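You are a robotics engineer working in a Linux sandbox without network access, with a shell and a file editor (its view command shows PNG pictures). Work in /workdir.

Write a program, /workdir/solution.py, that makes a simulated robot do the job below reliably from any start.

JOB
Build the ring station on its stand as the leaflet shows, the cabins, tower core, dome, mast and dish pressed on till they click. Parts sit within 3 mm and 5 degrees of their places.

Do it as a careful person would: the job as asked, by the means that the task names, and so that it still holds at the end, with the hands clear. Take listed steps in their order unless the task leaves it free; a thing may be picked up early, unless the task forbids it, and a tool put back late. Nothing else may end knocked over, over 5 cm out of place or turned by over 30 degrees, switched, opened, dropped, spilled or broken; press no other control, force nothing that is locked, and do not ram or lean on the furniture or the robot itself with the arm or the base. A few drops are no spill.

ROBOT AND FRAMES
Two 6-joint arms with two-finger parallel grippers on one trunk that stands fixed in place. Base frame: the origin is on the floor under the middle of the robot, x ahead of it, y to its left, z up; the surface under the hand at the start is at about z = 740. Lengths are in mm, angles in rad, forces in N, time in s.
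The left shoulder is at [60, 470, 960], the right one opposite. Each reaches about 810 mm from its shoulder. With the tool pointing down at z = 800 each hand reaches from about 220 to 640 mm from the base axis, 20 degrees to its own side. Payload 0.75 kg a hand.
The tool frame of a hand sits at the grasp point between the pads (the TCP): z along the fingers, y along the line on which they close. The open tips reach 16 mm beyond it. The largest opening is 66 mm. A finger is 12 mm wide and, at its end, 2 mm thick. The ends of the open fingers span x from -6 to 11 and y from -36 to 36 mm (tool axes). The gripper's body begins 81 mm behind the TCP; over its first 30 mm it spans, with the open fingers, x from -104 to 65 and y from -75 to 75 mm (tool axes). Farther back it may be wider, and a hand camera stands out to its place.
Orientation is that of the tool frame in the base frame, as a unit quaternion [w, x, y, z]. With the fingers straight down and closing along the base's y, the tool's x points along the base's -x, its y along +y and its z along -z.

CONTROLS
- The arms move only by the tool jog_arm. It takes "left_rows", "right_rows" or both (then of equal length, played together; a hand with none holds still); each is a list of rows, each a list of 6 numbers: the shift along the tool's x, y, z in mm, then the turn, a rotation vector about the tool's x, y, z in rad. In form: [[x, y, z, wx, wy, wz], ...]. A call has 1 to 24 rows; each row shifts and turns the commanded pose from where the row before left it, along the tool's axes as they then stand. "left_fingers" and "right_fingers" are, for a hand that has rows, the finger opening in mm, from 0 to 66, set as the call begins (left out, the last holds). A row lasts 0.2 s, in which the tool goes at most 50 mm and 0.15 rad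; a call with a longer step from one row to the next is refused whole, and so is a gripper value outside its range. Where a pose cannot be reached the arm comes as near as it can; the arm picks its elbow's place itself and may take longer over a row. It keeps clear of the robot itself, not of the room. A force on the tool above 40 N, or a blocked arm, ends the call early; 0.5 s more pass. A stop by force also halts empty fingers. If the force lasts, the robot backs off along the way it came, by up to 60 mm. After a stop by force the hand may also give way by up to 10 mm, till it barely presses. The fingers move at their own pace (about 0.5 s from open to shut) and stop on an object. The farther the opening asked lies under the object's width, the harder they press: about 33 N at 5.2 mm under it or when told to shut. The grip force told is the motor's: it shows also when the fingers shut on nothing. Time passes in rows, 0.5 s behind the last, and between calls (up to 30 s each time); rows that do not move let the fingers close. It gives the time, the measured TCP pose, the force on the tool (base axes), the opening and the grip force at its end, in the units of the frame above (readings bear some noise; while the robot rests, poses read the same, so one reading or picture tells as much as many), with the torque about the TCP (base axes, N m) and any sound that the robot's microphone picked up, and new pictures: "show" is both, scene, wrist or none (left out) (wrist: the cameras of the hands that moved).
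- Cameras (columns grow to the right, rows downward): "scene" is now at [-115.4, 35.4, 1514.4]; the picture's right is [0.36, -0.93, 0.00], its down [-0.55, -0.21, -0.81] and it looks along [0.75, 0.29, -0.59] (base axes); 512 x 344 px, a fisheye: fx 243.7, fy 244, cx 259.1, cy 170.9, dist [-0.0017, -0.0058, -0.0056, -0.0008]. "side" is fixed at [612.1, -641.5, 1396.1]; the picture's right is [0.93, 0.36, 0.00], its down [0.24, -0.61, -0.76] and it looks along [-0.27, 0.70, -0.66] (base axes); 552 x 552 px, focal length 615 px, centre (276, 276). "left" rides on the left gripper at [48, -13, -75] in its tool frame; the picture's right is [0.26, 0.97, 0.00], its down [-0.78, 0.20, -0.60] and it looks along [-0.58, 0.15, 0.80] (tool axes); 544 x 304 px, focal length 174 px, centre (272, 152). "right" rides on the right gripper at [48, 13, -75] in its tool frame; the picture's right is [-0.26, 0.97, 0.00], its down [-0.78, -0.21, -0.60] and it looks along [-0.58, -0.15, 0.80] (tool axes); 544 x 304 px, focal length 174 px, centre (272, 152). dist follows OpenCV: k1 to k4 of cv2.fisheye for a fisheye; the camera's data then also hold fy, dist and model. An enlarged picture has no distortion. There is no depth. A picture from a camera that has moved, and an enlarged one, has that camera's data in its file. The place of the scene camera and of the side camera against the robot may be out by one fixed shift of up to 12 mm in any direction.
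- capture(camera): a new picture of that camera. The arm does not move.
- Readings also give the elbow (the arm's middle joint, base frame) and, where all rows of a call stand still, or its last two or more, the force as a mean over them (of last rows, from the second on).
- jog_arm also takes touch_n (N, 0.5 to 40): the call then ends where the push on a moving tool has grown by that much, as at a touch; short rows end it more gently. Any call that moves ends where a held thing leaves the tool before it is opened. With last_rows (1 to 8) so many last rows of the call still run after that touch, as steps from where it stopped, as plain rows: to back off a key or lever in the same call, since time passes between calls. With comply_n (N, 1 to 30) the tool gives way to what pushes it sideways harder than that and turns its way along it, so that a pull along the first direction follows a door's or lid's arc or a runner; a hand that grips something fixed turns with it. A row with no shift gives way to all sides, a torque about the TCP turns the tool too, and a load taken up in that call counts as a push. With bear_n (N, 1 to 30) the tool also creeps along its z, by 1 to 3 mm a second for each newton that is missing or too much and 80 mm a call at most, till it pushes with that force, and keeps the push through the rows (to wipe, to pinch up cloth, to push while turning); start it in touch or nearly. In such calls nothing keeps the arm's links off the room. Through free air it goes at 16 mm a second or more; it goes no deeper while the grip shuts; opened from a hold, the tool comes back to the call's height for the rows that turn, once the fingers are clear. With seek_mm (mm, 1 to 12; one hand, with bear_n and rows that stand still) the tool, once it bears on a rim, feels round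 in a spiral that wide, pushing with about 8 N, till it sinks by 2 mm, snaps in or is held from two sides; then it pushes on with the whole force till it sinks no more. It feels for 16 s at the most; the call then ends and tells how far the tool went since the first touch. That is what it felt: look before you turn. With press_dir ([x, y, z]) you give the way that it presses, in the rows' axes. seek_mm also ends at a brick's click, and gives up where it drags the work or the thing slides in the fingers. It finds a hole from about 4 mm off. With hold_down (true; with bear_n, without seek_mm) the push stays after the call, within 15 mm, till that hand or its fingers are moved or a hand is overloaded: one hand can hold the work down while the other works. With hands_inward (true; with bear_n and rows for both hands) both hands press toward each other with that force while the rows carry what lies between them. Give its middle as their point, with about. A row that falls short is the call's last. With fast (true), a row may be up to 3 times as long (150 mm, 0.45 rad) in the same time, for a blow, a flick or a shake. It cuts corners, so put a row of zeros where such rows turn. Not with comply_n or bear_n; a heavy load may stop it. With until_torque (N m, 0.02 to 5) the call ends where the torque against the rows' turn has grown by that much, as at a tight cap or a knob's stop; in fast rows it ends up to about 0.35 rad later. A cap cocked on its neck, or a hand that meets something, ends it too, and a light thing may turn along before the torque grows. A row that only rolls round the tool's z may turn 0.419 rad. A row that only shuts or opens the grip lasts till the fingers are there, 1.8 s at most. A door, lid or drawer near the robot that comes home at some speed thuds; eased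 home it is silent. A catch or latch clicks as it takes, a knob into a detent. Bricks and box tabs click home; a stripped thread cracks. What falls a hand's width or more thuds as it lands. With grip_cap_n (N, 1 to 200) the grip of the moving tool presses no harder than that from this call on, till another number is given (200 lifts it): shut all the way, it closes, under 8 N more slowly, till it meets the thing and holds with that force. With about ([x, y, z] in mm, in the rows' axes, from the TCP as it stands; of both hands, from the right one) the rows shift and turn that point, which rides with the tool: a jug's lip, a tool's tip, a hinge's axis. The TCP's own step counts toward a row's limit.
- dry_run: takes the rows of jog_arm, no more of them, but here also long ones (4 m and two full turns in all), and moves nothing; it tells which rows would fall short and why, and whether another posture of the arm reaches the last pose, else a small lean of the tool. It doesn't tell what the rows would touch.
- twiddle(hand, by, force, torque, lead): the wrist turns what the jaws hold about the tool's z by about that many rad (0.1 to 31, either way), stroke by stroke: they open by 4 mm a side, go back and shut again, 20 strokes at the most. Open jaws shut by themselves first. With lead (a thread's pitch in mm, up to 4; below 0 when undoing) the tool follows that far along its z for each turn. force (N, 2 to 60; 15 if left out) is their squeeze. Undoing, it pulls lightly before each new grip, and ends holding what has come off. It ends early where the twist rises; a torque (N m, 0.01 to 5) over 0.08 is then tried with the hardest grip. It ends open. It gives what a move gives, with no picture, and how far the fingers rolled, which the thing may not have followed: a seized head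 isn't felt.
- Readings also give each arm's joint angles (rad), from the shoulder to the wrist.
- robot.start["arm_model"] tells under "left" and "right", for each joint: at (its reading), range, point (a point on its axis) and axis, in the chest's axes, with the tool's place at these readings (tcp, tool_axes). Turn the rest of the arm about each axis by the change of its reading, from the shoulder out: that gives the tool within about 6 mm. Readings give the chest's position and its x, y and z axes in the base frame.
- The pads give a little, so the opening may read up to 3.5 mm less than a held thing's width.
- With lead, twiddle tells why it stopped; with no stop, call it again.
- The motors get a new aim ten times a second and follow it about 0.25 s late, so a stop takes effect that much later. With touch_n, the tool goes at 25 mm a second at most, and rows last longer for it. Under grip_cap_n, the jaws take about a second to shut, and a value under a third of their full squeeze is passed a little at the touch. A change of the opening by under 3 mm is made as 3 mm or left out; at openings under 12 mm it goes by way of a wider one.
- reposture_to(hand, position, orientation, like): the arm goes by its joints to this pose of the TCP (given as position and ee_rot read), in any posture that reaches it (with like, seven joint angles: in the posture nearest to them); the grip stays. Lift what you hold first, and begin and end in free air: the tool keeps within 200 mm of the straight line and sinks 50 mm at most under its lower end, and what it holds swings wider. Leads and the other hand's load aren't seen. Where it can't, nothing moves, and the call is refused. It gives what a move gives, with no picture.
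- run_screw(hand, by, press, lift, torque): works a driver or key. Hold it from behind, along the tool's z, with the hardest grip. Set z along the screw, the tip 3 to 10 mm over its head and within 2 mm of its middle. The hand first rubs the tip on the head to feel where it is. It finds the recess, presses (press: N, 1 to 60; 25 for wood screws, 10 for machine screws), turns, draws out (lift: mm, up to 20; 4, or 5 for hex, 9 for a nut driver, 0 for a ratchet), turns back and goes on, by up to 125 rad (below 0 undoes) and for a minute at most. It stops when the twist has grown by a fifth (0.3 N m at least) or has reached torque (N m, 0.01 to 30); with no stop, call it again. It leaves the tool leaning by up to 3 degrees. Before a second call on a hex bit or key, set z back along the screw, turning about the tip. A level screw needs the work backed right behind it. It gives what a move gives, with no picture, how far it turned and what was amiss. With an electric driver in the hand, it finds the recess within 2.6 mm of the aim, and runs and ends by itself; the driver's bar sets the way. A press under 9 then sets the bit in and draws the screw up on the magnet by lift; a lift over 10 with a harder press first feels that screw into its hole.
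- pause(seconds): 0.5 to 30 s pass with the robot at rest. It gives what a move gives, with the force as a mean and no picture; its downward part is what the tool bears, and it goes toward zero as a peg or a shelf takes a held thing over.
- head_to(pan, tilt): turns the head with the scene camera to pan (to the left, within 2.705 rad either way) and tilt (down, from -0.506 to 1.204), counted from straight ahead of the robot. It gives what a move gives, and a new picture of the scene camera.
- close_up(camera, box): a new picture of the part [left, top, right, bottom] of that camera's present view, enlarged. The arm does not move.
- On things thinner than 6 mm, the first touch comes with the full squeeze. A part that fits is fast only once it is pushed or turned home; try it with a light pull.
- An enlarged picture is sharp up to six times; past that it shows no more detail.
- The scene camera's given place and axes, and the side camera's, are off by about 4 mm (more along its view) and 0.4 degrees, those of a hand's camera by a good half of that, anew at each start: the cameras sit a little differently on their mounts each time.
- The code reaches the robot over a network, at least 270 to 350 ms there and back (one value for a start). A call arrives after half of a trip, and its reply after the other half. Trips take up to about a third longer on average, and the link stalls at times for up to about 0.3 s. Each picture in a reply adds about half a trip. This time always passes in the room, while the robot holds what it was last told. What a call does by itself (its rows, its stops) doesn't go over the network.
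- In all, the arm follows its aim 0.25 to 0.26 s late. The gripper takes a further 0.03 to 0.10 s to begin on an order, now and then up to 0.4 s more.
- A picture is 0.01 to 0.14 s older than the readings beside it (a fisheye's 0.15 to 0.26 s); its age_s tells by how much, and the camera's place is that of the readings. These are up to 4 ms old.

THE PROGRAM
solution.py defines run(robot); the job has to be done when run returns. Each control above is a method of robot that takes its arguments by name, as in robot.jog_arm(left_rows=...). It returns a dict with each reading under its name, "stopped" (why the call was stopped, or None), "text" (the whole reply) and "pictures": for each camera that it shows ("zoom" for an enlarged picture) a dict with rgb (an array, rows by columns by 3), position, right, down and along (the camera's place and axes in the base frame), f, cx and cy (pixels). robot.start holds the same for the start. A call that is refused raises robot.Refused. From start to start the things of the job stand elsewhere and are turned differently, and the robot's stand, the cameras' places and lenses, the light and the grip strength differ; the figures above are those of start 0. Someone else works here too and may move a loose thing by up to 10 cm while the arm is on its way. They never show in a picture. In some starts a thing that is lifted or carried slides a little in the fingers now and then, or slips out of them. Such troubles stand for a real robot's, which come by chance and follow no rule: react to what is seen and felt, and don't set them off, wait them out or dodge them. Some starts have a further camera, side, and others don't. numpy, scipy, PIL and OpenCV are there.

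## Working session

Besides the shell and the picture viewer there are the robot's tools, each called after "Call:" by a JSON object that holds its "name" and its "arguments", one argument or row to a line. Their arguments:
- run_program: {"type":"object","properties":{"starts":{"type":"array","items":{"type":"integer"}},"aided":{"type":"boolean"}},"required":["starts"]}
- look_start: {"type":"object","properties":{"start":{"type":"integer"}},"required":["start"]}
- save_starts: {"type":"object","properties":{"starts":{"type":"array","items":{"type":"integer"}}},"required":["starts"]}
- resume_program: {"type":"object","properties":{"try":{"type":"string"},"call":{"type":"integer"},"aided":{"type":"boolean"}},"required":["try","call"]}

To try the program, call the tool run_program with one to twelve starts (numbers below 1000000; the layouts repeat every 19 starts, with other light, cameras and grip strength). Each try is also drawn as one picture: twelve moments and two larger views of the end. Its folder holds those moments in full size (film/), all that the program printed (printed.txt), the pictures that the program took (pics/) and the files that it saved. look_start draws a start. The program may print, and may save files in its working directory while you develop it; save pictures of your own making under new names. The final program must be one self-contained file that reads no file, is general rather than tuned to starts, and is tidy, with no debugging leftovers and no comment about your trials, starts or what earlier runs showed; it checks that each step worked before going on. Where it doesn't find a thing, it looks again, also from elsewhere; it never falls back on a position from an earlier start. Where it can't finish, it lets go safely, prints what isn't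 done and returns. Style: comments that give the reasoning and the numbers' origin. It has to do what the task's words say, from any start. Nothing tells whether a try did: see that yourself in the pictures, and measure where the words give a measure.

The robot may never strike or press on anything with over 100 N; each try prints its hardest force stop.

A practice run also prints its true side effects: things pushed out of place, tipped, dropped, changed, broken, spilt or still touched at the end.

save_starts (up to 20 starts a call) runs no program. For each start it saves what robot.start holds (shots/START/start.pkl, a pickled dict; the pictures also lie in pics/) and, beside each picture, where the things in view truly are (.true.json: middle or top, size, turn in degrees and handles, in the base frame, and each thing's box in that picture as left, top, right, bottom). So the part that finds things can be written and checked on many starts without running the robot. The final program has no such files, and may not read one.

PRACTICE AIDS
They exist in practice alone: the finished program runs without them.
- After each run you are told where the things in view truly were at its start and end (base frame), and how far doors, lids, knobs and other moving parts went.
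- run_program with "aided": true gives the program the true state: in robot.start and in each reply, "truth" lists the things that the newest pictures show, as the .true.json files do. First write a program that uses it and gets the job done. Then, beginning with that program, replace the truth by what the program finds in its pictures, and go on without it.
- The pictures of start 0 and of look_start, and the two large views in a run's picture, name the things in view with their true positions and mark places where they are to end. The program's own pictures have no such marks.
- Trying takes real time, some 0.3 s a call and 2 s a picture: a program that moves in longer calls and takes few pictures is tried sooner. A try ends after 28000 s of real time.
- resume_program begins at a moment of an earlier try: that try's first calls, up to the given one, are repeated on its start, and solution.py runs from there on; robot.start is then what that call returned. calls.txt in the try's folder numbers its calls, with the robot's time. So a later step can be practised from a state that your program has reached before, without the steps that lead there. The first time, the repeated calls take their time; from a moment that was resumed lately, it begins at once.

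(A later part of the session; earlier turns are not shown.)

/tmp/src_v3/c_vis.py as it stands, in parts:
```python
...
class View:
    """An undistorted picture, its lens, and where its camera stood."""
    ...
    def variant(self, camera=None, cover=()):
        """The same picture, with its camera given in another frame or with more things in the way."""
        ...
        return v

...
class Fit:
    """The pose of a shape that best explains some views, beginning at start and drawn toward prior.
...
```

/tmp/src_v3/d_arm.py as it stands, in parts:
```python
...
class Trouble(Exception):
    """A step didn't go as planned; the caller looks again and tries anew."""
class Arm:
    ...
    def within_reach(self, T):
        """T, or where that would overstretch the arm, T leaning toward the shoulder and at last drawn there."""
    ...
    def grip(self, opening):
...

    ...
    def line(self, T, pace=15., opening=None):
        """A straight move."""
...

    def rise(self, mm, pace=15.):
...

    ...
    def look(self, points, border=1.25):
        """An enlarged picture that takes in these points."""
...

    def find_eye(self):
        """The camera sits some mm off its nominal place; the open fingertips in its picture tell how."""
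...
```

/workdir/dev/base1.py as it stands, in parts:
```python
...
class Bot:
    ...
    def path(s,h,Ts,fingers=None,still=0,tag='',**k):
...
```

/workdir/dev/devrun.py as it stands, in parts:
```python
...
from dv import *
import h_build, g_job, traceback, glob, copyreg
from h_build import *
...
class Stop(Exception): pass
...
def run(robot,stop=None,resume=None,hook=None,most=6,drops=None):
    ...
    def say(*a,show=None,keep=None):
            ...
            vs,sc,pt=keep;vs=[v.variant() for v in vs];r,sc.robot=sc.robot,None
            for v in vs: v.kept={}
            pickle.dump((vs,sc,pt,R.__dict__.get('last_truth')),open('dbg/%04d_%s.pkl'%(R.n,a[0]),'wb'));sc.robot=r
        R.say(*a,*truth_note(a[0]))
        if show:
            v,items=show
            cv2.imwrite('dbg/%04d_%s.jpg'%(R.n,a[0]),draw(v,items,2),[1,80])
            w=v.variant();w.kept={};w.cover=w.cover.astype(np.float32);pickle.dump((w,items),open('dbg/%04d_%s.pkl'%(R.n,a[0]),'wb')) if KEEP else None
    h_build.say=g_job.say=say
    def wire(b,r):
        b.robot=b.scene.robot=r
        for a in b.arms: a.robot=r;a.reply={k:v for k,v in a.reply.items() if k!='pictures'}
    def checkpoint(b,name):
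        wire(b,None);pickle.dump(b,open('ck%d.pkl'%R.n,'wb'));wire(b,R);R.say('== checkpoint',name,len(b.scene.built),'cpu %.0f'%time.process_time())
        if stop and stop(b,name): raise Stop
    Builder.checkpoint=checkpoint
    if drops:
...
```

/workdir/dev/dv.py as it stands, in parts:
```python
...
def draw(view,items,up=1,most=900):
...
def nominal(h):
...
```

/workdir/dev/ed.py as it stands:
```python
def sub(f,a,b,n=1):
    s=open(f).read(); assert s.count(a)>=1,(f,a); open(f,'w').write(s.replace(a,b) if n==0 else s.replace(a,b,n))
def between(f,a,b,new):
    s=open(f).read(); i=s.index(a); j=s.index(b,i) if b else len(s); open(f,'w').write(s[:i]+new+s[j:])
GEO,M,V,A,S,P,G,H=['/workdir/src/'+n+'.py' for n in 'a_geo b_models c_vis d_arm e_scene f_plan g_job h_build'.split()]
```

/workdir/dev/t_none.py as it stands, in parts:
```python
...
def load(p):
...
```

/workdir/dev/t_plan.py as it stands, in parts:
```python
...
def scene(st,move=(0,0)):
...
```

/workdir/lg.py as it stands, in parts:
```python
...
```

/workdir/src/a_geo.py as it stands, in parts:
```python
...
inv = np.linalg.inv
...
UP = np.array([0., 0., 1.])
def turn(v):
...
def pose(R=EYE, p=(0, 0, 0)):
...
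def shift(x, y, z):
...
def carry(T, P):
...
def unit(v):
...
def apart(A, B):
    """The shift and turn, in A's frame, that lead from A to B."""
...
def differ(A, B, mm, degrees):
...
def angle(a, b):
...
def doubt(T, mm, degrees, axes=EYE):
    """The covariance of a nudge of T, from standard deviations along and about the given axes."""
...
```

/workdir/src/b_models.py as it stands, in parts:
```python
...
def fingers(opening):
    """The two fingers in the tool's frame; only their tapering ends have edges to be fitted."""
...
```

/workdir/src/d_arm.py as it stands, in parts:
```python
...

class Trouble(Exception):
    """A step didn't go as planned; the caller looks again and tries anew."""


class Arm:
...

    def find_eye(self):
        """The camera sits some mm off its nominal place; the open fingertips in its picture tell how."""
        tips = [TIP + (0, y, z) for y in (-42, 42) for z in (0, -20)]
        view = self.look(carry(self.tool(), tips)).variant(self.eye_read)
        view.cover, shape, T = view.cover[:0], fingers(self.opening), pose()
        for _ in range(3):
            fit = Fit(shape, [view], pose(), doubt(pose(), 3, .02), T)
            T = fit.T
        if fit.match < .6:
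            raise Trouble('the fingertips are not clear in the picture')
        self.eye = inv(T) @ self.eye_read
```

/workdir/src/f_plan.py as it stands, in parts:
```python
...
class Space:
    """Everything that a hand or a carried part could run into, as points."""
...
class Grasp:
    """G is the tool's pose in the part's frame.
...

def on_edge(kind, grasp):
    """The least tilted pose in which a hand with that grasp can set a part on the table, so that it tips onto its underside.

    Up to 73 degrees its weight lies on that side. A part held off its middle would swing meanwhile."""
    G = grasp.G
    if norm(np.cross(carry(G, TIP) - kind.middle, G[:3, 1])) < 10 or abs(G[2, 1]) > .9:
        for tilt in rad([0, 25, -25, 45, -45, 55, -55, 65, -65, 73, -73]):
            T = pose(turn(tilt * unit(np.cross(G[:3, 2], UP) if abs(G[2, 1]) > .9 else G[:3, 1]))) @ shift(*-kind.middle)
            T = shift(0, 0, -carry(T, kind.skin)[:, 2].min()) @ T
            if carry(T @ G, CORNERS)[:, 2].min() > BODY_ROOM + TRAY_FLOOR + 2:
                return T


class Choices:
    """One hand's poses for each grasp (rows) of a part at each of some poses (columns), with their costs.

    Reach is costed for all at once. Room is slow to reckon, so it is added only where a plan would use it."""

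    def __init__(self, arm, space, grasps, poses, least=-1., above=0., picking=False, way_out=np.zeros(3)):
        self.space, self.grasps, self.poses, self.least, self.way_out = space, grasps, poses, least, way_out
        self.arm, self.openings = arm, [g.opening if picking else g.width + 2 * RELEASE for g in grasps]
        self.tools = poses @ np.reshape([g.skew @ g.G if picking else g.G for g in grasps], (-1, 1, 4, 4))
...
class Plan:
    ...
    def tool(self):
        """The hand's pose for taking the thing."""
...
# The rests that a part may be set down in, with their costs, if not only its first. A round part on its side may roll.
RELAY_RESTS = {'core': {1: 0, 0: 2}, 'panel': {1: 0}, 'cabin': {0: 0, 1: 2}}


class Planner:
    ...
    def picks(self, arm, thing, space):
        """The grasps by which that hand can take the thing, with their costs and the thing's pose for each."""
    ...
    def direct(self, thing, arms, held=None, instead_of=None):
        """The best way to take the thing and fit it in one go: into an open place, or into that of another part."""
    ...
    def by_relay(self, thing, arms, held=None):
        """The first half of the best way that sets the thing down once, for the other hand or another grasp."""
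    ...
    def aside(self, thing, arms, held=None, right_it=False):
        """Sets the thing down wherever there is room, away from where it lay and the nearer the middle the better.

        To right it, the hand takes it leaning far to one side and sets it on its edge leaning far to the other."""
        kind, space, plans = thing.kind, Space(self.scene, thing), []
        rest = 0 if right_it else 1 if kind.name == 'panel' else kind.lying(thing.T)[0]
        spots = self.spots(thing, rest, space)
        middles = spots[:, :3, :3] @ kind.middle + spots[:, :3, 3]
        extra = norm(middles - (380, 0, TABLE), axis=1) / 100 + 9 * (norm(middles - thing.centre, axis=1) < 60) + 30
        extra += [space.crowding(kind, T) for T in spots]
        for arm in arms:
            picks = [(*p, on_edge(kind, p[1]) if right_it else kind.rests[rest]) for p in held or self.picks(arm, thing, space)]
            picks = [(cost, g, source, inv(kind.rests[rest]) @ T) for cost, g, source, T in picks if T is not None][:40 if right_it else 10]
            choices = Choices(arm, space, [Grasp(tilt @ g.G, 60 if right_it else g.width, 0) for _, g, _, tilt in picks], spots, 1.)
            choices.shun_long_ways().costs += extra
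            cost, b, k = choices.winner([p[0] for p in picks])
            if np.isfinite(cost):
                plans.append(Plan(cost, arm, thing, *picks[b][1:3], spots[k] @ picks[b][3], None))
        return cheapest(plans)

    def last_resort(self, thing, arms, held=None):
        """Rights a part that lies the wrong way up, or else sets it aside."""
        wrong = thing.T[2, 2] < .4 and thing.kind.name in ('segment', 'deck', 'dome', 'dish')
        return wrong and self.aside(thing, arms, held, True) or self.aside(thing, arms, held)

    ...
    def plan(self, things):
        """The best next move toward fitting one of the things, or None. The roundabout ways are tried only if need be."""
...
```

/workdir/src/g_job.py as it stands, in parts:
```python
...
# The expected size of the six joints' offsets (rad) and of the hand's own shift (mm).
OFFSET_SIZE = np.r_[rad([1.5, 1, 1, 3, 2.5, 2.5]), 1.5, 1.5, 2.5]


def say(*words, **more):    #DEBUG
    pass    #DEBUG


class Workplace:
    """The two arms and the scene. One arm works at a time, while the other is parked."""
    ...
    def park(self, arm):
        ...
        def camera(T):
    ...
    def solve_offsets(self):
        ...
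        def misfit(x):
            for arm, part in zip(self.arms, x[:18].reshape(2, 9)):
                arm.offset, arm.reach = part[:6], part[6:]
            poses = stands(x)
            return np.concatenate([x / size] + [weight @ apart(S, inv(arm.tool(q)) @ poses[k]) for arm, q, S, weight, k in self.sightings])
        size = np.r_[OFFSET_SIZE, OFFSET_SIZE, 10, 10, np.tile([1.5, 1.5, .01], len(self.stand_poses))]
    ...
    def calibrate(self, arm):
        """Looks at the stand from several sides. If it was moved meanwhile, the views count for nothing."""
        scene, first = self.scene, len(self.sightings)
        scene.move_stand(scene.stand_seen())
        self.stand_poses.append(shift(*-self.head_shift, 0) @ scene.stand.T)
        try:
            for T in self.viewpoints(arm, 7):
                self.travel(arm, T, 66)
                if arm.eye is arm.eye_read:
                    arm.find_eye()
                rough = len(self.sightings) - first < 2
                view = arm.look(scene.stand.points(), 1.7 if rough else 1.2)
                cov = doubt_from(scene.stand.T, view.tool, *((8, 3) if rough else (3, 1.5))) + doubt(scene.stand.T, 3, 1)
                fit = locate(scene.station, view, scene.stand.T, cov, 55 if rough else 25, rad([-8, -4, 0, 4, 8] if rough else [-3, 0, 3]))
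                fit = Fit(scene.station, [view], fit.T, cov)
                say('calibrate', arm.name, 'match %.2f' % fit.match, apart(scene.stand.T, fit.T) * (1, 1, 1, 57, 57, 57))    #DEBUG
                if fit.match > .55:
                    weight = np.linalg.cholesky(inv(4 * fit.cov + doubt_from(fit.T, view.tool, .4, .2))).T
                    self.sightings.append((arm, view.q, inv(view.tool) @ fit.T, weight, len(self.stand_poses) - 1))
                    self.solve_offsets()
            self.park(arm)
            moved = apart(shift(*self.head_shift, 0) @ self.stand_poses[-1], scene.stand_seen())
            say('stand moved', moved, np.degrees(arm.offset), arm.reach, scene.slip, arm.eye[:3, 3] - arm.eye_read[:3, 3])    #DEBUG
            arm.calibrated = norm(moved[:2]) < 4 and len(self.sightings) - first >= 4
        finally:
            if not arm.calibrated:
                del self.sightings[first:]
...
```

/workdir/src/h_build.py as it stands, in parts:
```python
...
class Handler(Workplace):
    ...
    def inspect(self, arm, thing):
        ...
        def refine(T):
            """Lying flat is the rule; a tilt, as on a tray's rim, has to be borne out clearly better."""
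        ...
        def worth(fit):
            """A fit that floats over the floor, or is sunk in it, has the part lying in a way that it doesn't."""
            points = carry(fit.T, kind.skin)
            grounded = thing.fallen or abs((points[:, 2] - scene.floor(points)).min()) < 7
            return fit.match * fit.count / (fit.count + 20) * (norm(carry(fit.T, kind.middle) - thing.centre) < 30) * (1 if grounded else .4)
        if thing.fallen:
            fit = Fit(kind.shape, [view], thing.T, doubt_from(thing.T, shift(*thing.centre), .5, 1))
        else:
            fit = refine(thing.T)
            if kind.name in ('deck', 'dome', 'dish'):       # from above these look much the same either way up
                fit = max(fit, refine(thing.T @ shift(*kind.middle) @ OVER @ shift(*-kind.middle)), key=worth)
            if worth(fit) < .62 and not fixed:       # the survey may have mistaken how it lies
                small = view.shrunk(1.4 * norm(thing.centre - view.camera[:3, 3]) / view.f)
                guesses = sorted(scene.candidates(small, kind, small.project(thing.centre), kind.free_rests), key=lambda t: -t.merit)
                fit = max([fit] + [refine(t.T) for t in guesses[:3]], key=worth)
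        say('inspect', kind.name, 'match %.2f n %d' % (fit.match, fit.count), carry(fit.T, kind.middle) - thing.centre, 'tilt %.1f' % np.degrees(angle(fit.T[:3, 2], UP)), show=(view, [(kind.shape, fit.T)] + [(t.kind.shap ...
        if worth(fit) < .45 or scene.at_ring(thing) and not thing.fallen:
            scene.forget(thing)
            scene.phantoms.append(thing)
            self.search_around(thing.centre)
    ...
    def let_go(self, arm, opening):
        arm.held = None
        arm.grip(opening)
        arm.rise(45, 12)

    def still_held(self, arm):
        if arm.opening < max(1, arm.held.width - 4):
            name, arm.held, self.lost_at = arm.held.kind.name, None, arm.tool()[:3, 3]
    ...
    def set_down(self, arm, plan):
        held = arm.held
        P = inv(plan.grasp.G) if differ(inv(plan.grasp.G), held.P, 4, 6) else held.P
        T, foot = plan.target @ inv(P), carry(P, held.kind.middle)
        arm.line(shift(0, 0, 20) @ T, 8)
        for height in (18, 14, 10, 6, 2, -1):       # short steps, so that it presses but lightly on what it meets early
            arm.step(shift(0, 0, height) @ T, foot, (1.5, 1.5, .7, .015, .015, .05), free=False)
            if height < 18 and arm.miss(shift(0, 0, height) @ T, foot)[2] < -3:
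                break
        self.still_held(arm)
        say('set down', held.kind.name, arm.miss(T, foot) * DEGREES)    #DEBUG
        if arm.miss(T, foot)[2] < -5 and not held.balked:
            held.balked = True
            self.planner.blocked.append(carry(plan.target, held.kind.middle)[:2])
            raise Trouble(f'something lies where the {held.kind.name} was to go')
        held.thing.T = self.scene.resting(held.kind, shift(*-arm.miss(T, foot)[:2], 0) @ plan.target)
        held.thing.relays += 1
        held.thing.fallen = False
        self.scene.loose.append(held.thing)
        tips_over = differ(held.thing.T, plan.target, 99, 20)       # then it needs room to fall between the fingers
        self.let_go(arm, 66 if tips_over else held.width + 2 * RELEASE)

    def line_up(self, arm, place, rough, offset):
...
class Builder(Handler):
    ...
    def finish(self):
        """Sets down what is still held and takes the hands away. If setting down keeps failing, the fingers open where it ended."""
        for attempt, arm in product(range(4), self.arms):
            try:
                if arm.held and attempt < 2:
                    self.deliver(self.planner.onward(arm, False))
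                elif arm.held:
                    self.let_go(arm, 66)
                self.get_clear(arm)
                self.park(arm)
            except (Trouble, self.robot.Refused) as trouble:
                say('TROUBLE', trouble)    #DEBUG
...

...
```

```bash
cd /workdir; head -20 runs/042_start32/calls.txt; cd dev; cat > t_eye.py <<'EOF'
from dv import *
from h_build import *
import json,PIL.Image
f=sys.argv[1]
d=json.load(open(f+'.json'));print(d)
EOF
python3 t_eye.py ../runs/042_start32/pics/015_zoom; ls ../runs/042_start32/pics | sed -n 20,40p
```

```text
1 3.9 s jog_arm
2 5.0 s reposture_to
3 8.0 s jog_arm
4 9.1 s reposture_to
5 10.7 s head_to
6 11.2 s close_up
7 11.7 s close_up
8 12.2 s close_up
9 12.7 s close_up
10 13.2 s close_up
11 13.7 s close_up
12 21.4 s close_up
13 27.1 s jog_arm
14 28.2 s reposture_to
15 28.6 s close_up
16 29.1 s close_up
17 32.8 s jog_arm
18 33.9 s reposture_to
19 34.3 s close_up
20 38.5 s jog_arm
011_zoom.png
012_zoom.json
012_zoom.png
013_zoom.json
013_zoom.png
018_zoom.json
018_zoom.png
019_zoom.json
019_zoom.png
023_zoom.json
023_zoom.png
027_zoom.json
027_zoom.png
030_zoom.json
030_zoom.png
034_zoom.json
034_zoom.png
040_zoom.json
040_zoom.png
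044_zoom.json
044_zoom.pngTraceback (most recent call last):
  File "/workdir/dev/t_eye.py", line 5, in <module>
    d=json.load(open(f+'.json'));print(d)
                ~~~~^^^^^^^^^^^
FileNotFoundError: [Errno 2] No such file or directory: '../runs/042_start32/pics/015_zoom.json'
```

```bash
cd /workdir/dev; cat > t_eye.py <<'EOF'
from dv import *
from h_build import *
import json,PIL.Image
f=sys.argv[1]
d=json.load(open(f+'.json'));d['rgb']=np.array(PIL.Image.open(f+'.png').convert('RGB'))
v=View(d).variant(nominal('left'))
shape=fingers(66);T=pose()
for _ in range(3):
    fit=Fit(shape,[v],pose(),doubt(pose(),3,.02),T);T=fit.T;print(fit.match,fit.count,fit.score,T[:3,3])
A=T
B=Fit(shape,[v],shift(3.6,-1.9,-12.5)@T if 0 else shift(*(T[:3,3]-np.array([2.9,-2.7,-8]))),doubt(pose(),1,.02));print(B.match,B.score,B.T[:3,3])
B=Fit(shape,[v],shift(*(T[:3,3]+np.array([2.9,-2.7,-8]))),doubt(pose(),1,.02));print(B.match,B.score,B.T[:3,3])
C=Fit(shape,[v],shift(*(T[:3,3]-np.array([2.9,-2.7,-8]))),doubt(pose(),1,.02))
cv2.imwrite('/tmp/m.png',draw(v,[(shape,A),(shape,C.T)],2))
EOF
python3 t_eye.py ../runs/042_start32/pics/018_zoom
```

```text
0.6885460689191244 272 292.8377509914127 [ 0.08  0.81 -4.42]
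0.6921161851761627 272 293.0882690463486 [ 0.08  0.81 -4.42]
0.6883845089235159 272 293.0717187795494 [ 0.08  0.81 -4.42]
0.8989380510665936 401.669636295719 [-1.9   3.48  3.76]
0.46893904593545066 182.42547630051584 [  1.94  -1.55 -11.89]
```

View /tmp/m.png

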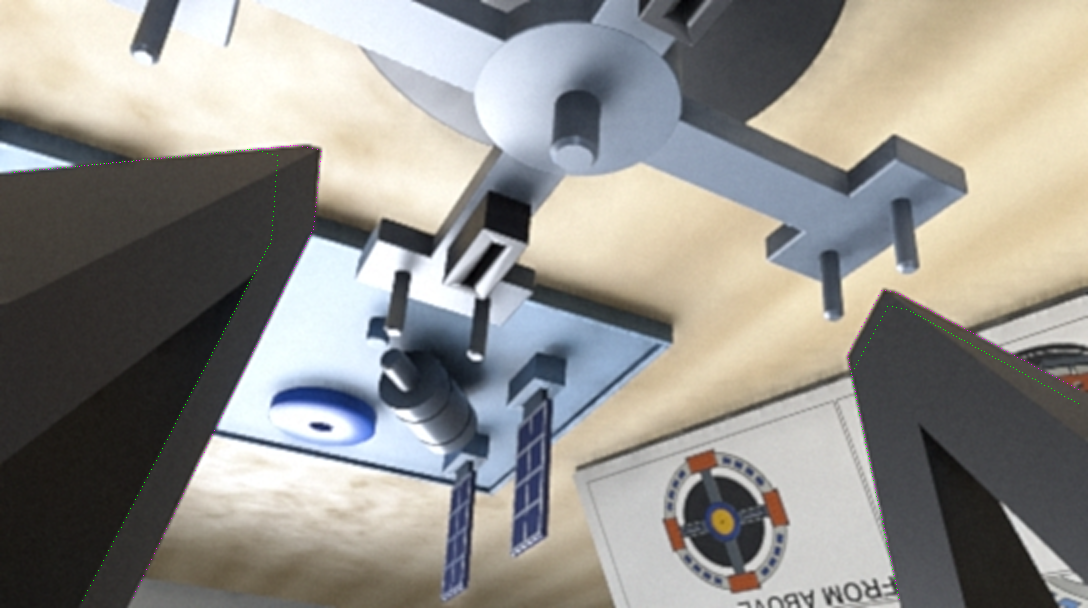

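```bash
cd /workdir; python3 - <<'EOF'
import sys;sys.path.insert(0,'/workdir/dev')
from ed import *
between(A,"    def find_eye(self):",None,'''    def find_eye(self):
        """The camera sits some mm off its nominal place, which calibration has taken for a shift of the whole hand.
        The open fingertips in its picture tell the two apart; if they aren't clear there, it all goes to the camera."""
        tips = [TIP + (0, y, z) for y in (-42, 42) for z in (0, -20)]
        view, T = self.look(carry(self.tool(), tips), 1.4).variant(self.eye), shift(*UP - self.reach)
        view.cover = view.cover[:0]
        fit = Fit(fingers(self.opening), [view], T, doubt(T, 1.2, .02))
        if fit.match > .6 and not differ(T, fit.T, 3.5, 1):
            T = fit.T
        say('eye', 'match %.2f' % fit.match, UP - self.reach, fit.T[:3, 3] - UP + self.reach, show=(view, [(fingers(self.opening), fit.T)]))    #DEBUG
        self.eye, self.reach = inv(T) @ self.eye, self.reach + T[:3, 3]
''')
sub(G,"""                if arm.eye is arm.eye_read:
                    arm.find_eye()
""","")
sub(G,"self.sightings.append((arm, view.q, inv(view.tool) @ fit.T, weight,","self.sightings.append((arm, view.q, inv(view.camera) @ fit.T, weight,")
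sub(G,"weight @ apart(S, inv(arm.tool(q)) @ poses[k])","weight @ apart(S, inv(arm.tool(q) @ arm.eye) @ poses[k])")
sub(G,"""            self.park(arm)
            moved = apart""","""            if len(self.sightings) - first >= 4:
                arm.find_eye()
            self.park(arm)
            moved = apart""")
sub(G,"1.5, 1.5, 2.5]\n\n\ndef say(*words, **more):    #DEBUG\n    pass    #DEBUG\n","2.5, 2.5, 3]\n")
sub(A,"class Trouble(Exception):","def say(*words, **more):    #DEBUG\n    pass    #DEBUG\n\n\nclass Trouble(Exception):")
sub('/workdir/dev/devrun.py',"h_build.say=g_job.say=say","h_build.say=g_job.say=d_arm.say=say")
sub('/workdir/dev/devrun.py',"import h_build, g_job,","import h_build, g_job, d_arm,")
EOF
grep -n "def differ" -A6 src/a_geo.py; python3 lg.py 042_start35 80 3000 'pick|held|TROUBLE|fallen|set down|inspect|gripped|at grasp|placed|pop|thud|scan|checkp' | cut -c1-180
```

```text
72:def differ(A, B, mm, degrees):
73-    d = apart(A, B)
74-    return norm(d[:3]) > mm or norm(d[3:]) > rad(degrees)
75-
76-
77-def angle(a, b):
78-    return np.arctan2(norm(np.cross(a, b)), np.dot(a, b))
83 scan 15 [('cabi', 0.75), ('cabi', 0.85), ('cabi', 0.83), ('cabi', 0.89), ('segm', 0.72), ('segm', 0.94), ('segm', 0.94), ('deck', 0.9), ('mast', 0.77), ('pane', 0.62), ('pane', 
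83 == checkpoint segment 0 cpu 25
90 inspect segment match 0.94 n 441 [-0.13 -0.03 0.35] tilt 0.2
90 pick left segment cost 0.7 lean 14 width 17 skew [0. 0. 0.] [542.61 332.06 747.73] 
99 at grasp [0.56 0.5 0.35 -0.23 -0. -0.05] [-9.2 3.6 1.7]
100 gripped 15.8
102 held match 0.94 n 308 [0.21 0.36 0. -0.03 0.01 0.07]
105 held match 0.91 n 308 [0.02 -0.05 -0.22 0.04 -0. -0.14]
112 held match 0.92 n 369 [0. -0.03 -0.01 0. 0.01 -0.04]
128 placed segment match 0.93 n 359 [-0.59 -0.32 1.17 -0.2 -0.87 -0.05]
128 == checkpoint segment 1 cpu 30
132 inspect segment match 0.97 n 407 [-0. 0.07 0.37] tilt 0.1
132 pick left segment cost 1.3 lean 21 width 17 skew [0. 0. 0.] [483.67 315.23 748.28] 
138 at grasp [0.02 -0.28 0.37 -0.04 -0.17 -0.17] [-6.6 1.2 3.1]
139 gripped 16.8
141 held match 0.91 n 314 [0.93 -0.33 -0.19 0.17 -0.02 -0.42]
144 held match 0.86 n 313 [-0.13 0.05 0.09 -0.11 0.02 0.24]
151 held match 0.88 n 389 [-0.03 -0.09 0.04 -0.03 0.02 0.11]
168 placed segment match 0.95 n 419 [-0.34 0.12 0.95 -0.15 -0.17 0.05]
168 == checkpoint segment 2 cpu 33
172 inspect segment match 0.94 n 456 [0.16 0.03 0.54] tilt 0.2
172 pick left segment cost 1.7 lean 21 width 17 skew [0. 0. 0.] [376.44 353.92 748.48] 
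181 at grasp [-0.36 -0.42 0.2 -0.06 -0.2 -0.01] [-0.1 -0.6 -3.9]
182 gripped 16.8
184 held match 0.88 n 346 [0.37 -0.05 0.22 0.13 0.03 -0.38]
187 held match 0.92 n 359 [-0.16 0.22 0.39 0.05 -0.02 -0.22]
194 held match 0.94 n 446 [-0. -0.11 -0.15 0.08 -0.01 -0.17]
210 placed segment match 0.92 n 386 [0.06 0.14 1.15 -0.48 -3.41 0.15]
210 == checkpoint segment 3 cpu 36
214 inspect segment match 0.94 n 454 [-0.25 -0.01 0.83] tilt 179.9
214 pick left segment cost 44.1 lean 35 width 17 skew [0. 0. -34.38] [711.14 338.63 744.76] relay
221 at grasp [-0.29 -0.16 -1.2 -0.41 0.6 0.28] [-8.6 0.9 5.]
222 gripped 16.8
224 held match 0.84 n 197 [1.92 -0.6 2.34 0.03 0.02 -0.23]
228 held match 0.74 n 196 [0.78 0.1 1.39 0.21 0. -0.21]
235 set down segment [-0.23 -0.29 0.89 -0.29 0. -0.63]
237 == checkpoint segment 3 cpu 42
241 inspect segment match 0.24 n 185 [-15.73 -13.26 -0.44] tilt 180.0
253 fallen [('segment', 0.92, array([451.52, 253.4 , 761.2]), 89)] False
253 TROUBLE the segment is not where it was
270 placed segment match 0.94 n 702 [-0.05 -0.04 0.17 0.09 -0.11 0.14]
270 placed segment match 0.93 n 633 [0.1 -0.01 0.35 -0.15 -0.89 -0.12]
270 placed segment match 0.95 n 630 [-0.05 -0.13 0.12 0.04 -0.44 -0.06]
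270 == checkpoint segment 3 cpu 66
270 TROUBLE no hand can take the segment
286 placed segment match 0.94 n 729 [0. 0.03 0.22 0.11 -0.21 0.17]
286 placed segment match 0.93 n 654 [0.09 0.03 0.36 -0.15 -0.86 -0.08]
286 placed segment match 0.94 n 649 [-0.04 -0.12 0.16 0.09 -0.43 -0.02]
286 == checkpoint segment 3 cpu 89
286 TROUBLE no hand can take the segment
302 placed segment match 0.94 n 717 [-0.05 -0. 0.18 0.08 -0.12 0.16]
302 placed segment match 0.93 n 637 [0.08 -0.03 0.34 -0.12 -0.8 -0.13]
302 placed segment match 0.94 n 629 [-0.07 -0.12 0.13 0.04 -0.51 -0.06]
302 == checkpoint segment 3 cpu 114
302 TROUBLE no hand can take the segment
318 placed segment match 0.94 n 710 [-0.02 0.01 0.21 0.13 -0.13 0.15]
318 placed segment match 0.93 n 639 [0.11 0.01 0.32 -0.13 -0.84 -0.1]
318 placed segment match 0.94 n 636 [-0.06 -0.13 0.13 0.08 -0.45 -0.06]
318 == checkpoint segment 3 cpu 140
318 TROUBLE no hand can take the segment
334 placed segment match 0.95 n 697 [-0.02 0.01 0.2 0.15 -0.14 0.16]
334 placed segment match 0.93 n 644 [0.09 0.04 0.37 -0.17 -0.84 -0.08]
334 placed segment match 0.95 n 645 [-0.05 -0.11 0.14 0.06 -0.42 0.]
334 == checkpoint segment 3 cpu 165
334 TROUBLE no hand can take the segment
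350 placed segment match 0.94 n 698 [-0.04 -0.01 0.21 0.12 -0.16 0.16]
350 placed segment match 0.94 n 640 [0.08 0.02 0.34 -0.15 -0.87 -0.1]
350 placed segment match 0.94 n 637 [-0.05 -0.12 0.11 0.08 -0.44 -0.07]
350 == checkpoint segment 3 cpu 193
350 TROUBLE no hand can take the segment
366 placed segment match 0.94 n 705 [-0.05 -0.02 0.16 0.16 -0.07 0.15]
366 placed segment match 0.94 n 638 [0.09 0.02 0.36 -0.18 -0.86 -0.09]
366 placed segment match 0.95 n 636 [-0.07 -0.14 0.1 0.06 -0.37 -0.04]
366 == checkpoint segment 3 cpu 221
366 TROUBLE no hand can take the segment
```

View /workdir/runs/042_start35/film.png

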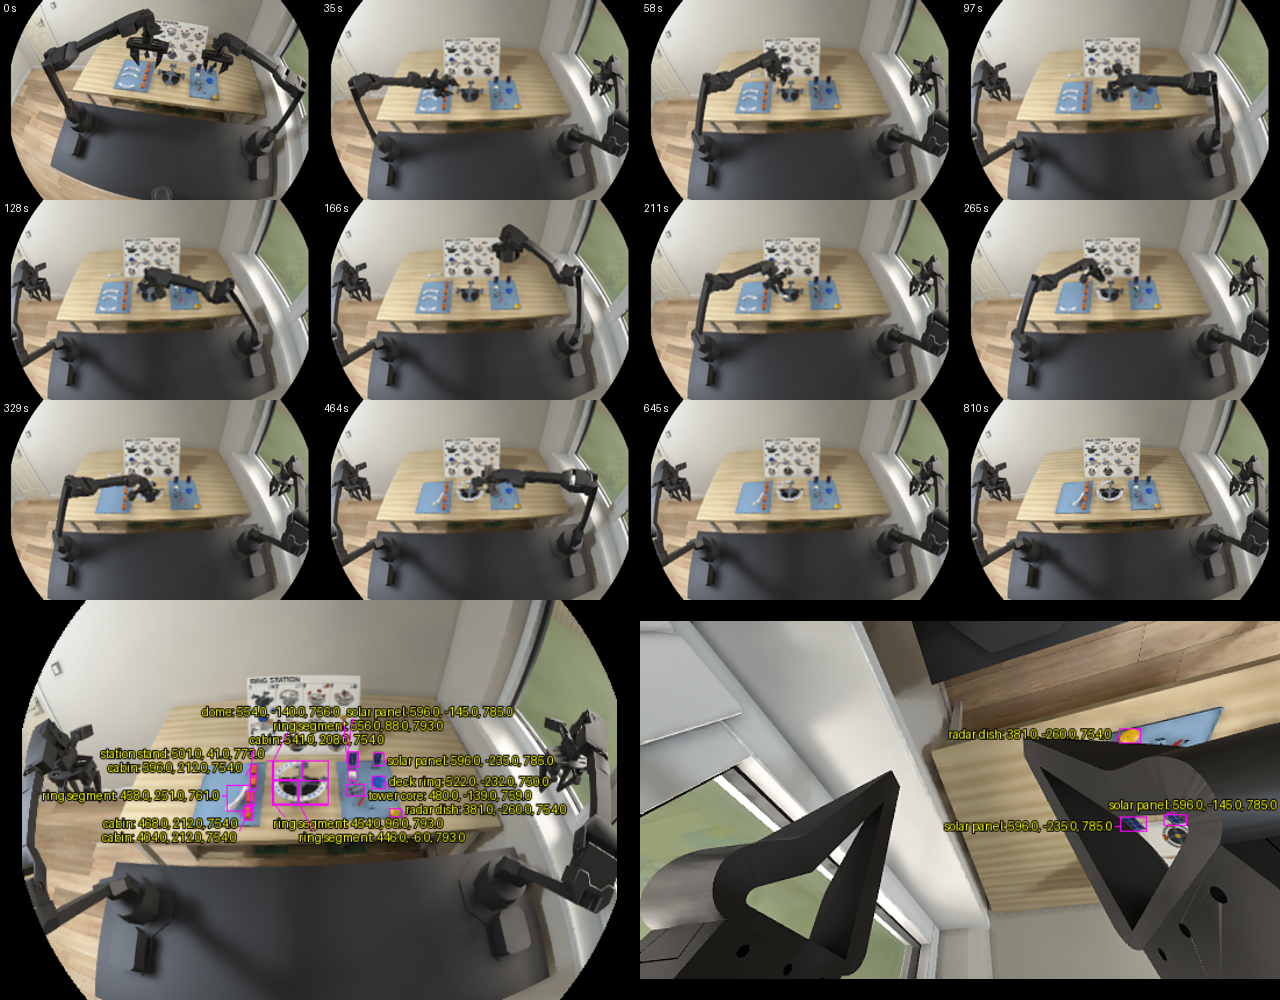

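```bash
cd /workdir; ls runs/042_start35/dbg | sed -n 20,45p | tr '\n' ' '; python3 - <<'EOF'
import json,glob
for f in glob.glob('/workdir/shots/16/pics/*scene*.true.json'):
    for t in json.load(open(f)):
        if 'segment' in t['name']: print(t)
EOF
python3 mont.py /tmp/m.png 2 800 runs/042_start35/dbg/0214_inspect.jpg runs/042_start35/dbg/0217_second.jpg runs/042_start35/dbg/0241_inspect.jpg runs/042_start35/dbg/0090_inspect.jpg; python3 lg.py 042_start35 60 84 scan | cut -c1-230; grep scan runs/042_start35/log.txt | cut -c1-400
```

```text
0135_second.pkl 0145_station.jpg 0145_station.pkl 0151_station.jpg 0151_station.pkl 0168_placed.jpg 0168_placed.pkl 0168_station.jpg 0168_station.pkl 0172_inspect.jpg 0172_inspect.pkl 0176_second.jpg 0176_second.pkl 0188_station.jpg 0188_station.pkl 0194_station.jpg 0194_station.pkl 0210_placed.jpg 0210_placed.pkl 0210_station.jpg 0210_station.pkl 0214_inspect.jpg 0214_inspect.pkl 0217_second.jpg 0217_second.pkl 0241_inspect.jpg 74 scan 15 [('cabi', 0.75), ('cabi', 0.85), ('cabi', 0.83), ('cabi', 0.84), ('segm', 0.72), ('segm', 0.94), ('segm', 0.94), ('deck', 0.9), ('mast', 0.77), ('pane', 0.62), ('pane', 0.5), ('segm', 0.83), ('dish', 0.53), ('dome', 0.6
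83 scan 15 [('cabi', 0.75), ('cabi', 0.85), ('cabi', 0.83), ('cabi', 0.89), ('segm', 0.72), ('segm', 0.94), ('segm', 0.94), ('deck', 0.9), ('mast', 0.77), ('pane', 0.62), ('pane', 0.52), ('segm', 0.83), ('dish', 0.75), ('dome', 0.
 148.9 #74 scan 15 [('cabi', 0.75), ('cabi', 0.85), ('cabi', 0.83), ('cabi', 0.84), ('segm', 0.72), ('segm', 0.94), ('segm', 0.94), ('deck', 0.9), ('mast', 0.77), ('pane', 0.62), ('pane', 0.5), ('segm', 0.83), ('dish', 0.53), ('dome', 0.66), ('core', 0.61)]
 165.7 #83 scan 15 [('cabi', 0.75), ('cabi', 0.85), ('cabi', 0.83), ('cabi', 0.89), ('segm', 0.72), ('segm', 0.94), ('segm', 0.94), ('deck', 0.9), ('mast', 0.77), ('pane', 0.62), ('pane', 0.52), ('segm', 0.83), ('dish', 0.75), ('dome', 0.66), ('core', 0.61)]
```

View /tmp/m.png

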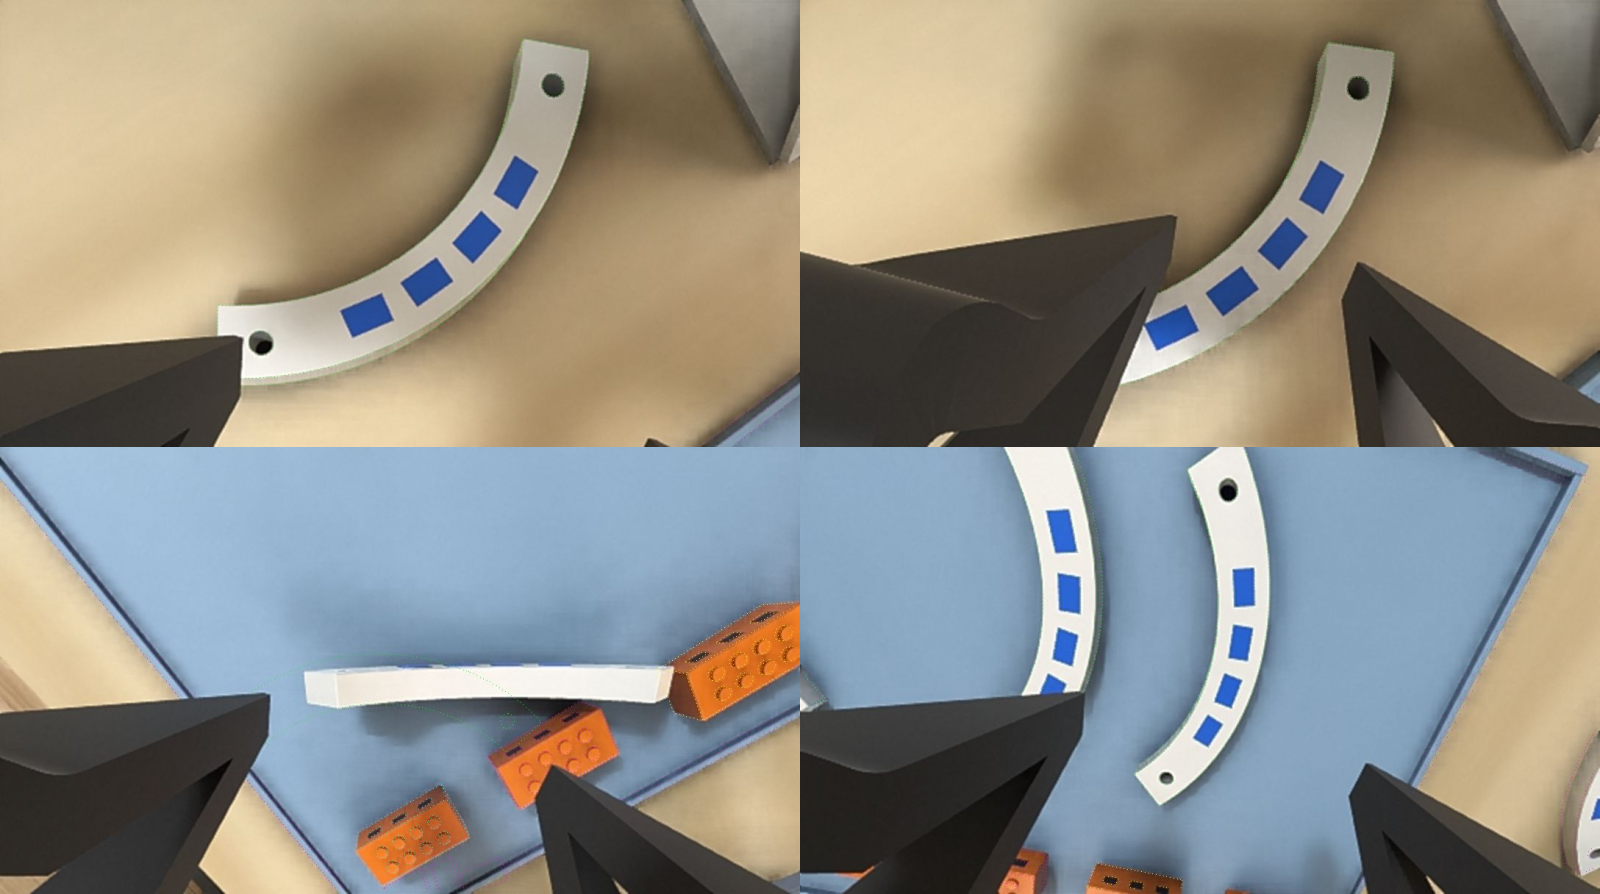

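```bash
cd /workdir; python3 - <<'EOF'
import sys;sys.path.insert(0,'/workdir/dev')
from ed import *
sub(H,"""            if kind.name in ('deck', 'dome', 'dish'):       # from above these look much the same either way up
                fit = max(fit, refine(thing.T @ shift(*kind.middle) @ OVER @ shift(*-kind.middle)), key=worth)
""","""            if kind.name in ONE_WAY_UP:
                # From above these look much the same either way up. A segment's plain underside fits its top
                # as well, whereas the windows, a quarter of the top's edges, fit only there.
                flipped = refine(thing.T @ shift(*kind.middle) @ OVER @ shift(*-kind.middle))
                fit = max(fit, flipped, key=lambda f: worth(f) * (1.15 if kind.name == 'segment' and f.T[2, 2] > 0 else 1))
""")
sub(P,"thing.kind.name in ('segment', 'deck', 'dome', 'dish')","thing.kind.name in ONE_WAY_UP")
sub(P,"RELAY_RESTS = {'core': {1: 0, 0: 2}, 'panel': {1: 0}, 'cabin': {0: 0, 1: 2}}\n","RELAY_RESTS = {'core': {1: 0, 0: 2}, 'panel': {1: 0}, 'cabin': {0: 0, 1: 2}}\nONE_WAY_UP = ('segment', 'deck', 'dome', 'dish')       # the flat parts, which can be fitted only from lying right way up\n")
EOF
cd dev; cat > t_stand.py <<'EOF'
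from dv import *
import devrun
from h_build import *
b=pickle.load(open(sys.argv[1],'rb'))
t=[t for t in b.scene.loose if t.kind is b.scene.due()][0];print(t.T,t.fallen,t.centre)
sp=Space(b.scene,t);pl=b.planner
for arm in b.arms:
    t0=time.time();ps=pl.picks(arm,t,sp);print(arm.name,len(ps),time.time()-t0)
    for c,g,src in ps[:12]:
        T=src@g.G;e=on_edge(t.kind,g);print('%.1f'%c,g.width,carry(g.G,TIP),g.G[:3,2],'lean %.0f'%np.degrees(angle(T[:3,2],-UP)),None if e is None else np.degrees(angle(e[:3,2],UP)))
for f in (lambda:pl.direct(t,b.arms),lambda:pl.by_relay(t,b.arms),lambda:pl.aside(t,b.arms,None,True),lambda:pl.aside(t,b.arms)):
    t0=time.time();p=f();print(p and (p.cost,p.arm.name,p.grasp.width,np.degrees(angle(p.target[:3,2],UP))),time.time()-t0)
EOF
python3 t_stand.py ../runs/042_start35/ck270.pkl
```

```text
[[  0.    -0.87   0.5  449.17]
 [  0.01   0.5    0.87 249.37]
 [ -1.     0.     0.01 751.93]
 [  0.     0.     0.     1.  ]] True [451.52 253.4  761.2 ]
left 4 0.2518589496612549
7.2 9.5 [5.6  0.   4.75] [1. 0. 0.] lean 1 45.0
7.4 9.5 [5.49 1.04 4.75] [0.98 0.21 0.  ] lean 12 45.0
7.7 9.5 [ 5.49 -1.04  4.75] [ 0.98 -0.21  0.  ] lean 12 45.00000000000001
12.6 9.5 [5.17 2.03 4.75] [0.91 0.41 0.  ] lean 24 45.00000000000001
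right 0 2.6464462280273438e-05
None 0.15581870079040527
None 0.4207792282104492
None 3.985614538192749
None 1.4385719299316406
```

```bash
cd /workdir; python3 - <<'EOF'
import sys;sys.path.insert(0,'/workdir/dev')
from ed import *
between(P,"def on_edge(kind, grasp):","class Choices:",'''def release_opening(T, width, tips_over):
    """A part that is to tip over needs room to fall between the fingers, unless it lies on one of them."""
    return 66 if tips_over and abs(T[2, 1]) < .3 else width + 2 * RELEASE


def on_edge(kind, grasp):
    """The least tilted pose in which a hand with that grasp can set a part on the table, so that it tips onto its underside.

    Up to 73 degrees its weight lies on that side. A part held off its middle would swing meanwhile."""
    G, by_faces = grasp.G, abs(grasp.G[2, 1]) > .9
    if by_faces or norm(np.cross(carry(G, TIP) - kind.middle, G[:3, 1])) < 10:
        tips = carry(G, [TIP + (x, y * (grasp.width / 2 + RELEASE + 3), 0) for x in (-6, 6) for y in (-1, 1)])
        for tilt in rad([0, 25, -25, 45, -45, 55, -55, 65, -65, 73, -73]):
            T = pose(turn(tilt * unit(np.cross(G[:3, 2], UP) if by_faces else G[:3, 1]))) @ shift(*-kind.middle)
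            T = shift(0, 0, -carry(T, np.r_[kind.skin, tips] if by_faces else kind.skin)[:, 2].min()) @ T
            if carry(T @ G, CORNERS)[:, 2].min() > BODY_ROOM + TRAY_FLOOR + 2:
                return T


''')
sub(P,"""            choices = Choices(arm, space, [Grasp(tilt @ g.G, 60 if right_it else g.width, 0) for _, g, _, tilt in picks], spots, 1.)
""","""            widths = [release_opening(kind.rests[rest] @ tilt @ g.G, g.width, right_it) - 2 * RELEASE for _, g, _, tilt in picks]
            choices = Choices(arm, space, [Grasp(tilt @ g.G, width, 0) for (_, g, _, tilt), width in zip(picks, widths)], spots, 1.)
""")
sub(H,"""        tips_over = differ(held.thing.T, plan.target, 99, 20)       # then it needs room to fall between the fingers
        self.let_go(arm, 66 if tips_over else held.width + 2 * RELEASE)
""","""        self.let_go(arm, release_opening(T, held.width, differ(held.thing.T, plan.target, 99, 20)))
""")
sub(H,"""        arm.grip(opening)
        arm.rise(45, 12)
""","""        arm.grip(opening)
        if abs(arm.tool()[2, 1]) > .3:      # one finger lies under the part, and has to be drawn out
            arm.line(arm.within_reach(arm.tool() @ shift(0, 0, -35)), 8)
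        arm.rise(45, 12)
""")
EOF
cd dev;python3 t_stand.py ../runs/042_start35/ck270.pkl | tail -4; cd ..; cat > solution.py <<'EOF'
import sys; sys.path[:0]=['/workdir/src','/workdir/dev']
import devrun
def run(robot): devrun.run(robot,most=5,resume='/workdir/runs/042_start35/ck270.pkl',stop=lambda b,n:len(b.scene.built)>=4)
EOF
```

```text
None 0.15661311149597168
None 0.4141089916229248
(np.float64(40.22960421153075), 'left', 9.5, np.float64(45.0)) 0.9138400554656982
None 1.4515113830566406
```

Call:
{"name": "resume_program", "arguments": {
  "try": "042_start35",
  "call": 270,
  "aided": true
}}

```text
start 35: the program ran to its end; ended at 717 s after 149 calls; force stops 0; side effects: none; picture: runs/043_start35/film.png
truly, at the start (base frame, mm): station stand middle [501.0, 41.0, 773.0], turned -94.0 degrees; ring segment middle [725.0, 335.0, 745.0], turned 97.0 degrees; cabin middle [596.0, 212.0, 754.0], turned -90.0 degrees; ring segment middle [542.0, 326.0, 750.0], turned -90.0 degrees; cabin middle [532.0, 212.0, 754.0], turned -90.0 degrees; ring segment middle [484.0, 326.0, 750.0], turned -90.0 degrees; cabin middle [468.0, 212.0, 754.0], turned -90.0 degrees; ring segment middle [387.0, 324.0, 750.0], turned 87.0 degrees; cabin middle [404.0, 212.0, 754.0], turned -90.0 degrees; deck ring middle [522.0, -232.0, 750.0], turned -90.0 degrees; solar panel middle [596.0, -145.0, 785.0], turned -90.0 degrees; solar panel middle [596.0, -235.0, 785.0], turned -90.0 degrees; tower core middle [480.0, -139.0, 759.0], turned -151.0 degrees; dome middle [554.0, -140.0, 756.0], turned -125.0 degrees; mast middle [437.0, -159.0, 751.0], turned -147.0 degrees; radar dish middle [381.0, -260.0, 754.0], turned -1.0 degrees
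truly, at the end (base frame, mm): station stand middle [501.0, 41.0, 773.0], turned -94.0 degrees; ring segment middle [549.0, -14.0, 793.0], turned -139.0 degrees; cabin middle [596.0, 212.0, 754.0], turned -90.0 degrees; ring segment middle [454.0, 96.0, 793.0], turned 41.0 degrees; cabin middle [541.0, 208.0, 754.0], turned -88.0 degrees; ring segment middle [556.0, 88.0, 793.0], turned -50.0 degrees; cabin middle [468.0, 212.0, 754.0], turned -90.0 degrees; ring segment middle [446.0, -6.0, 793.0], turned 131.0 degrees; cabin middle [404.0, 212.0, 754.0], turned -90.0 degrees; deck ring middle [522.0, -232.0, 750.0], turned -90.0 degrees; solar panel middle [596.0, -145.0, 785.0], turned -90.0 degrees; solar panel middle [596.0, -235.0, 785.0], turned -90.0 degrees; tower core middle [480.0, -139.0, 759.0], turned -151.0 degrees; dome middle [554.0, -140.0, 756.0], turned -125.0 degrees; mast middle [437.0, -159.0, 751.0], turned -147.0 degrees; radar dish middle [381.0, -260.0, 754.0], turned -1.0 degrees
```

```bash
cd /workdir; cat > solution.py <<'EOF'
import sys; sys.path[:0]=['/workdir/src','/workdir/dev']
import devrun
def run(robot): devrun.run(robot,most=4,stop=lambda b,n:len(b.scene.built)>=1)
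EOF
cd dev; timeout 500 python3 fake.py 3 1; tail -2 /tmp/fake/log.txt | cut -c1-200; grep -c Traceback /tmp/fake/log.txt
```

```text
 206.2 #123 == checkpoint segment 1 cpu 13
 206.2 #123 end cpu 13 mem 152
0
```

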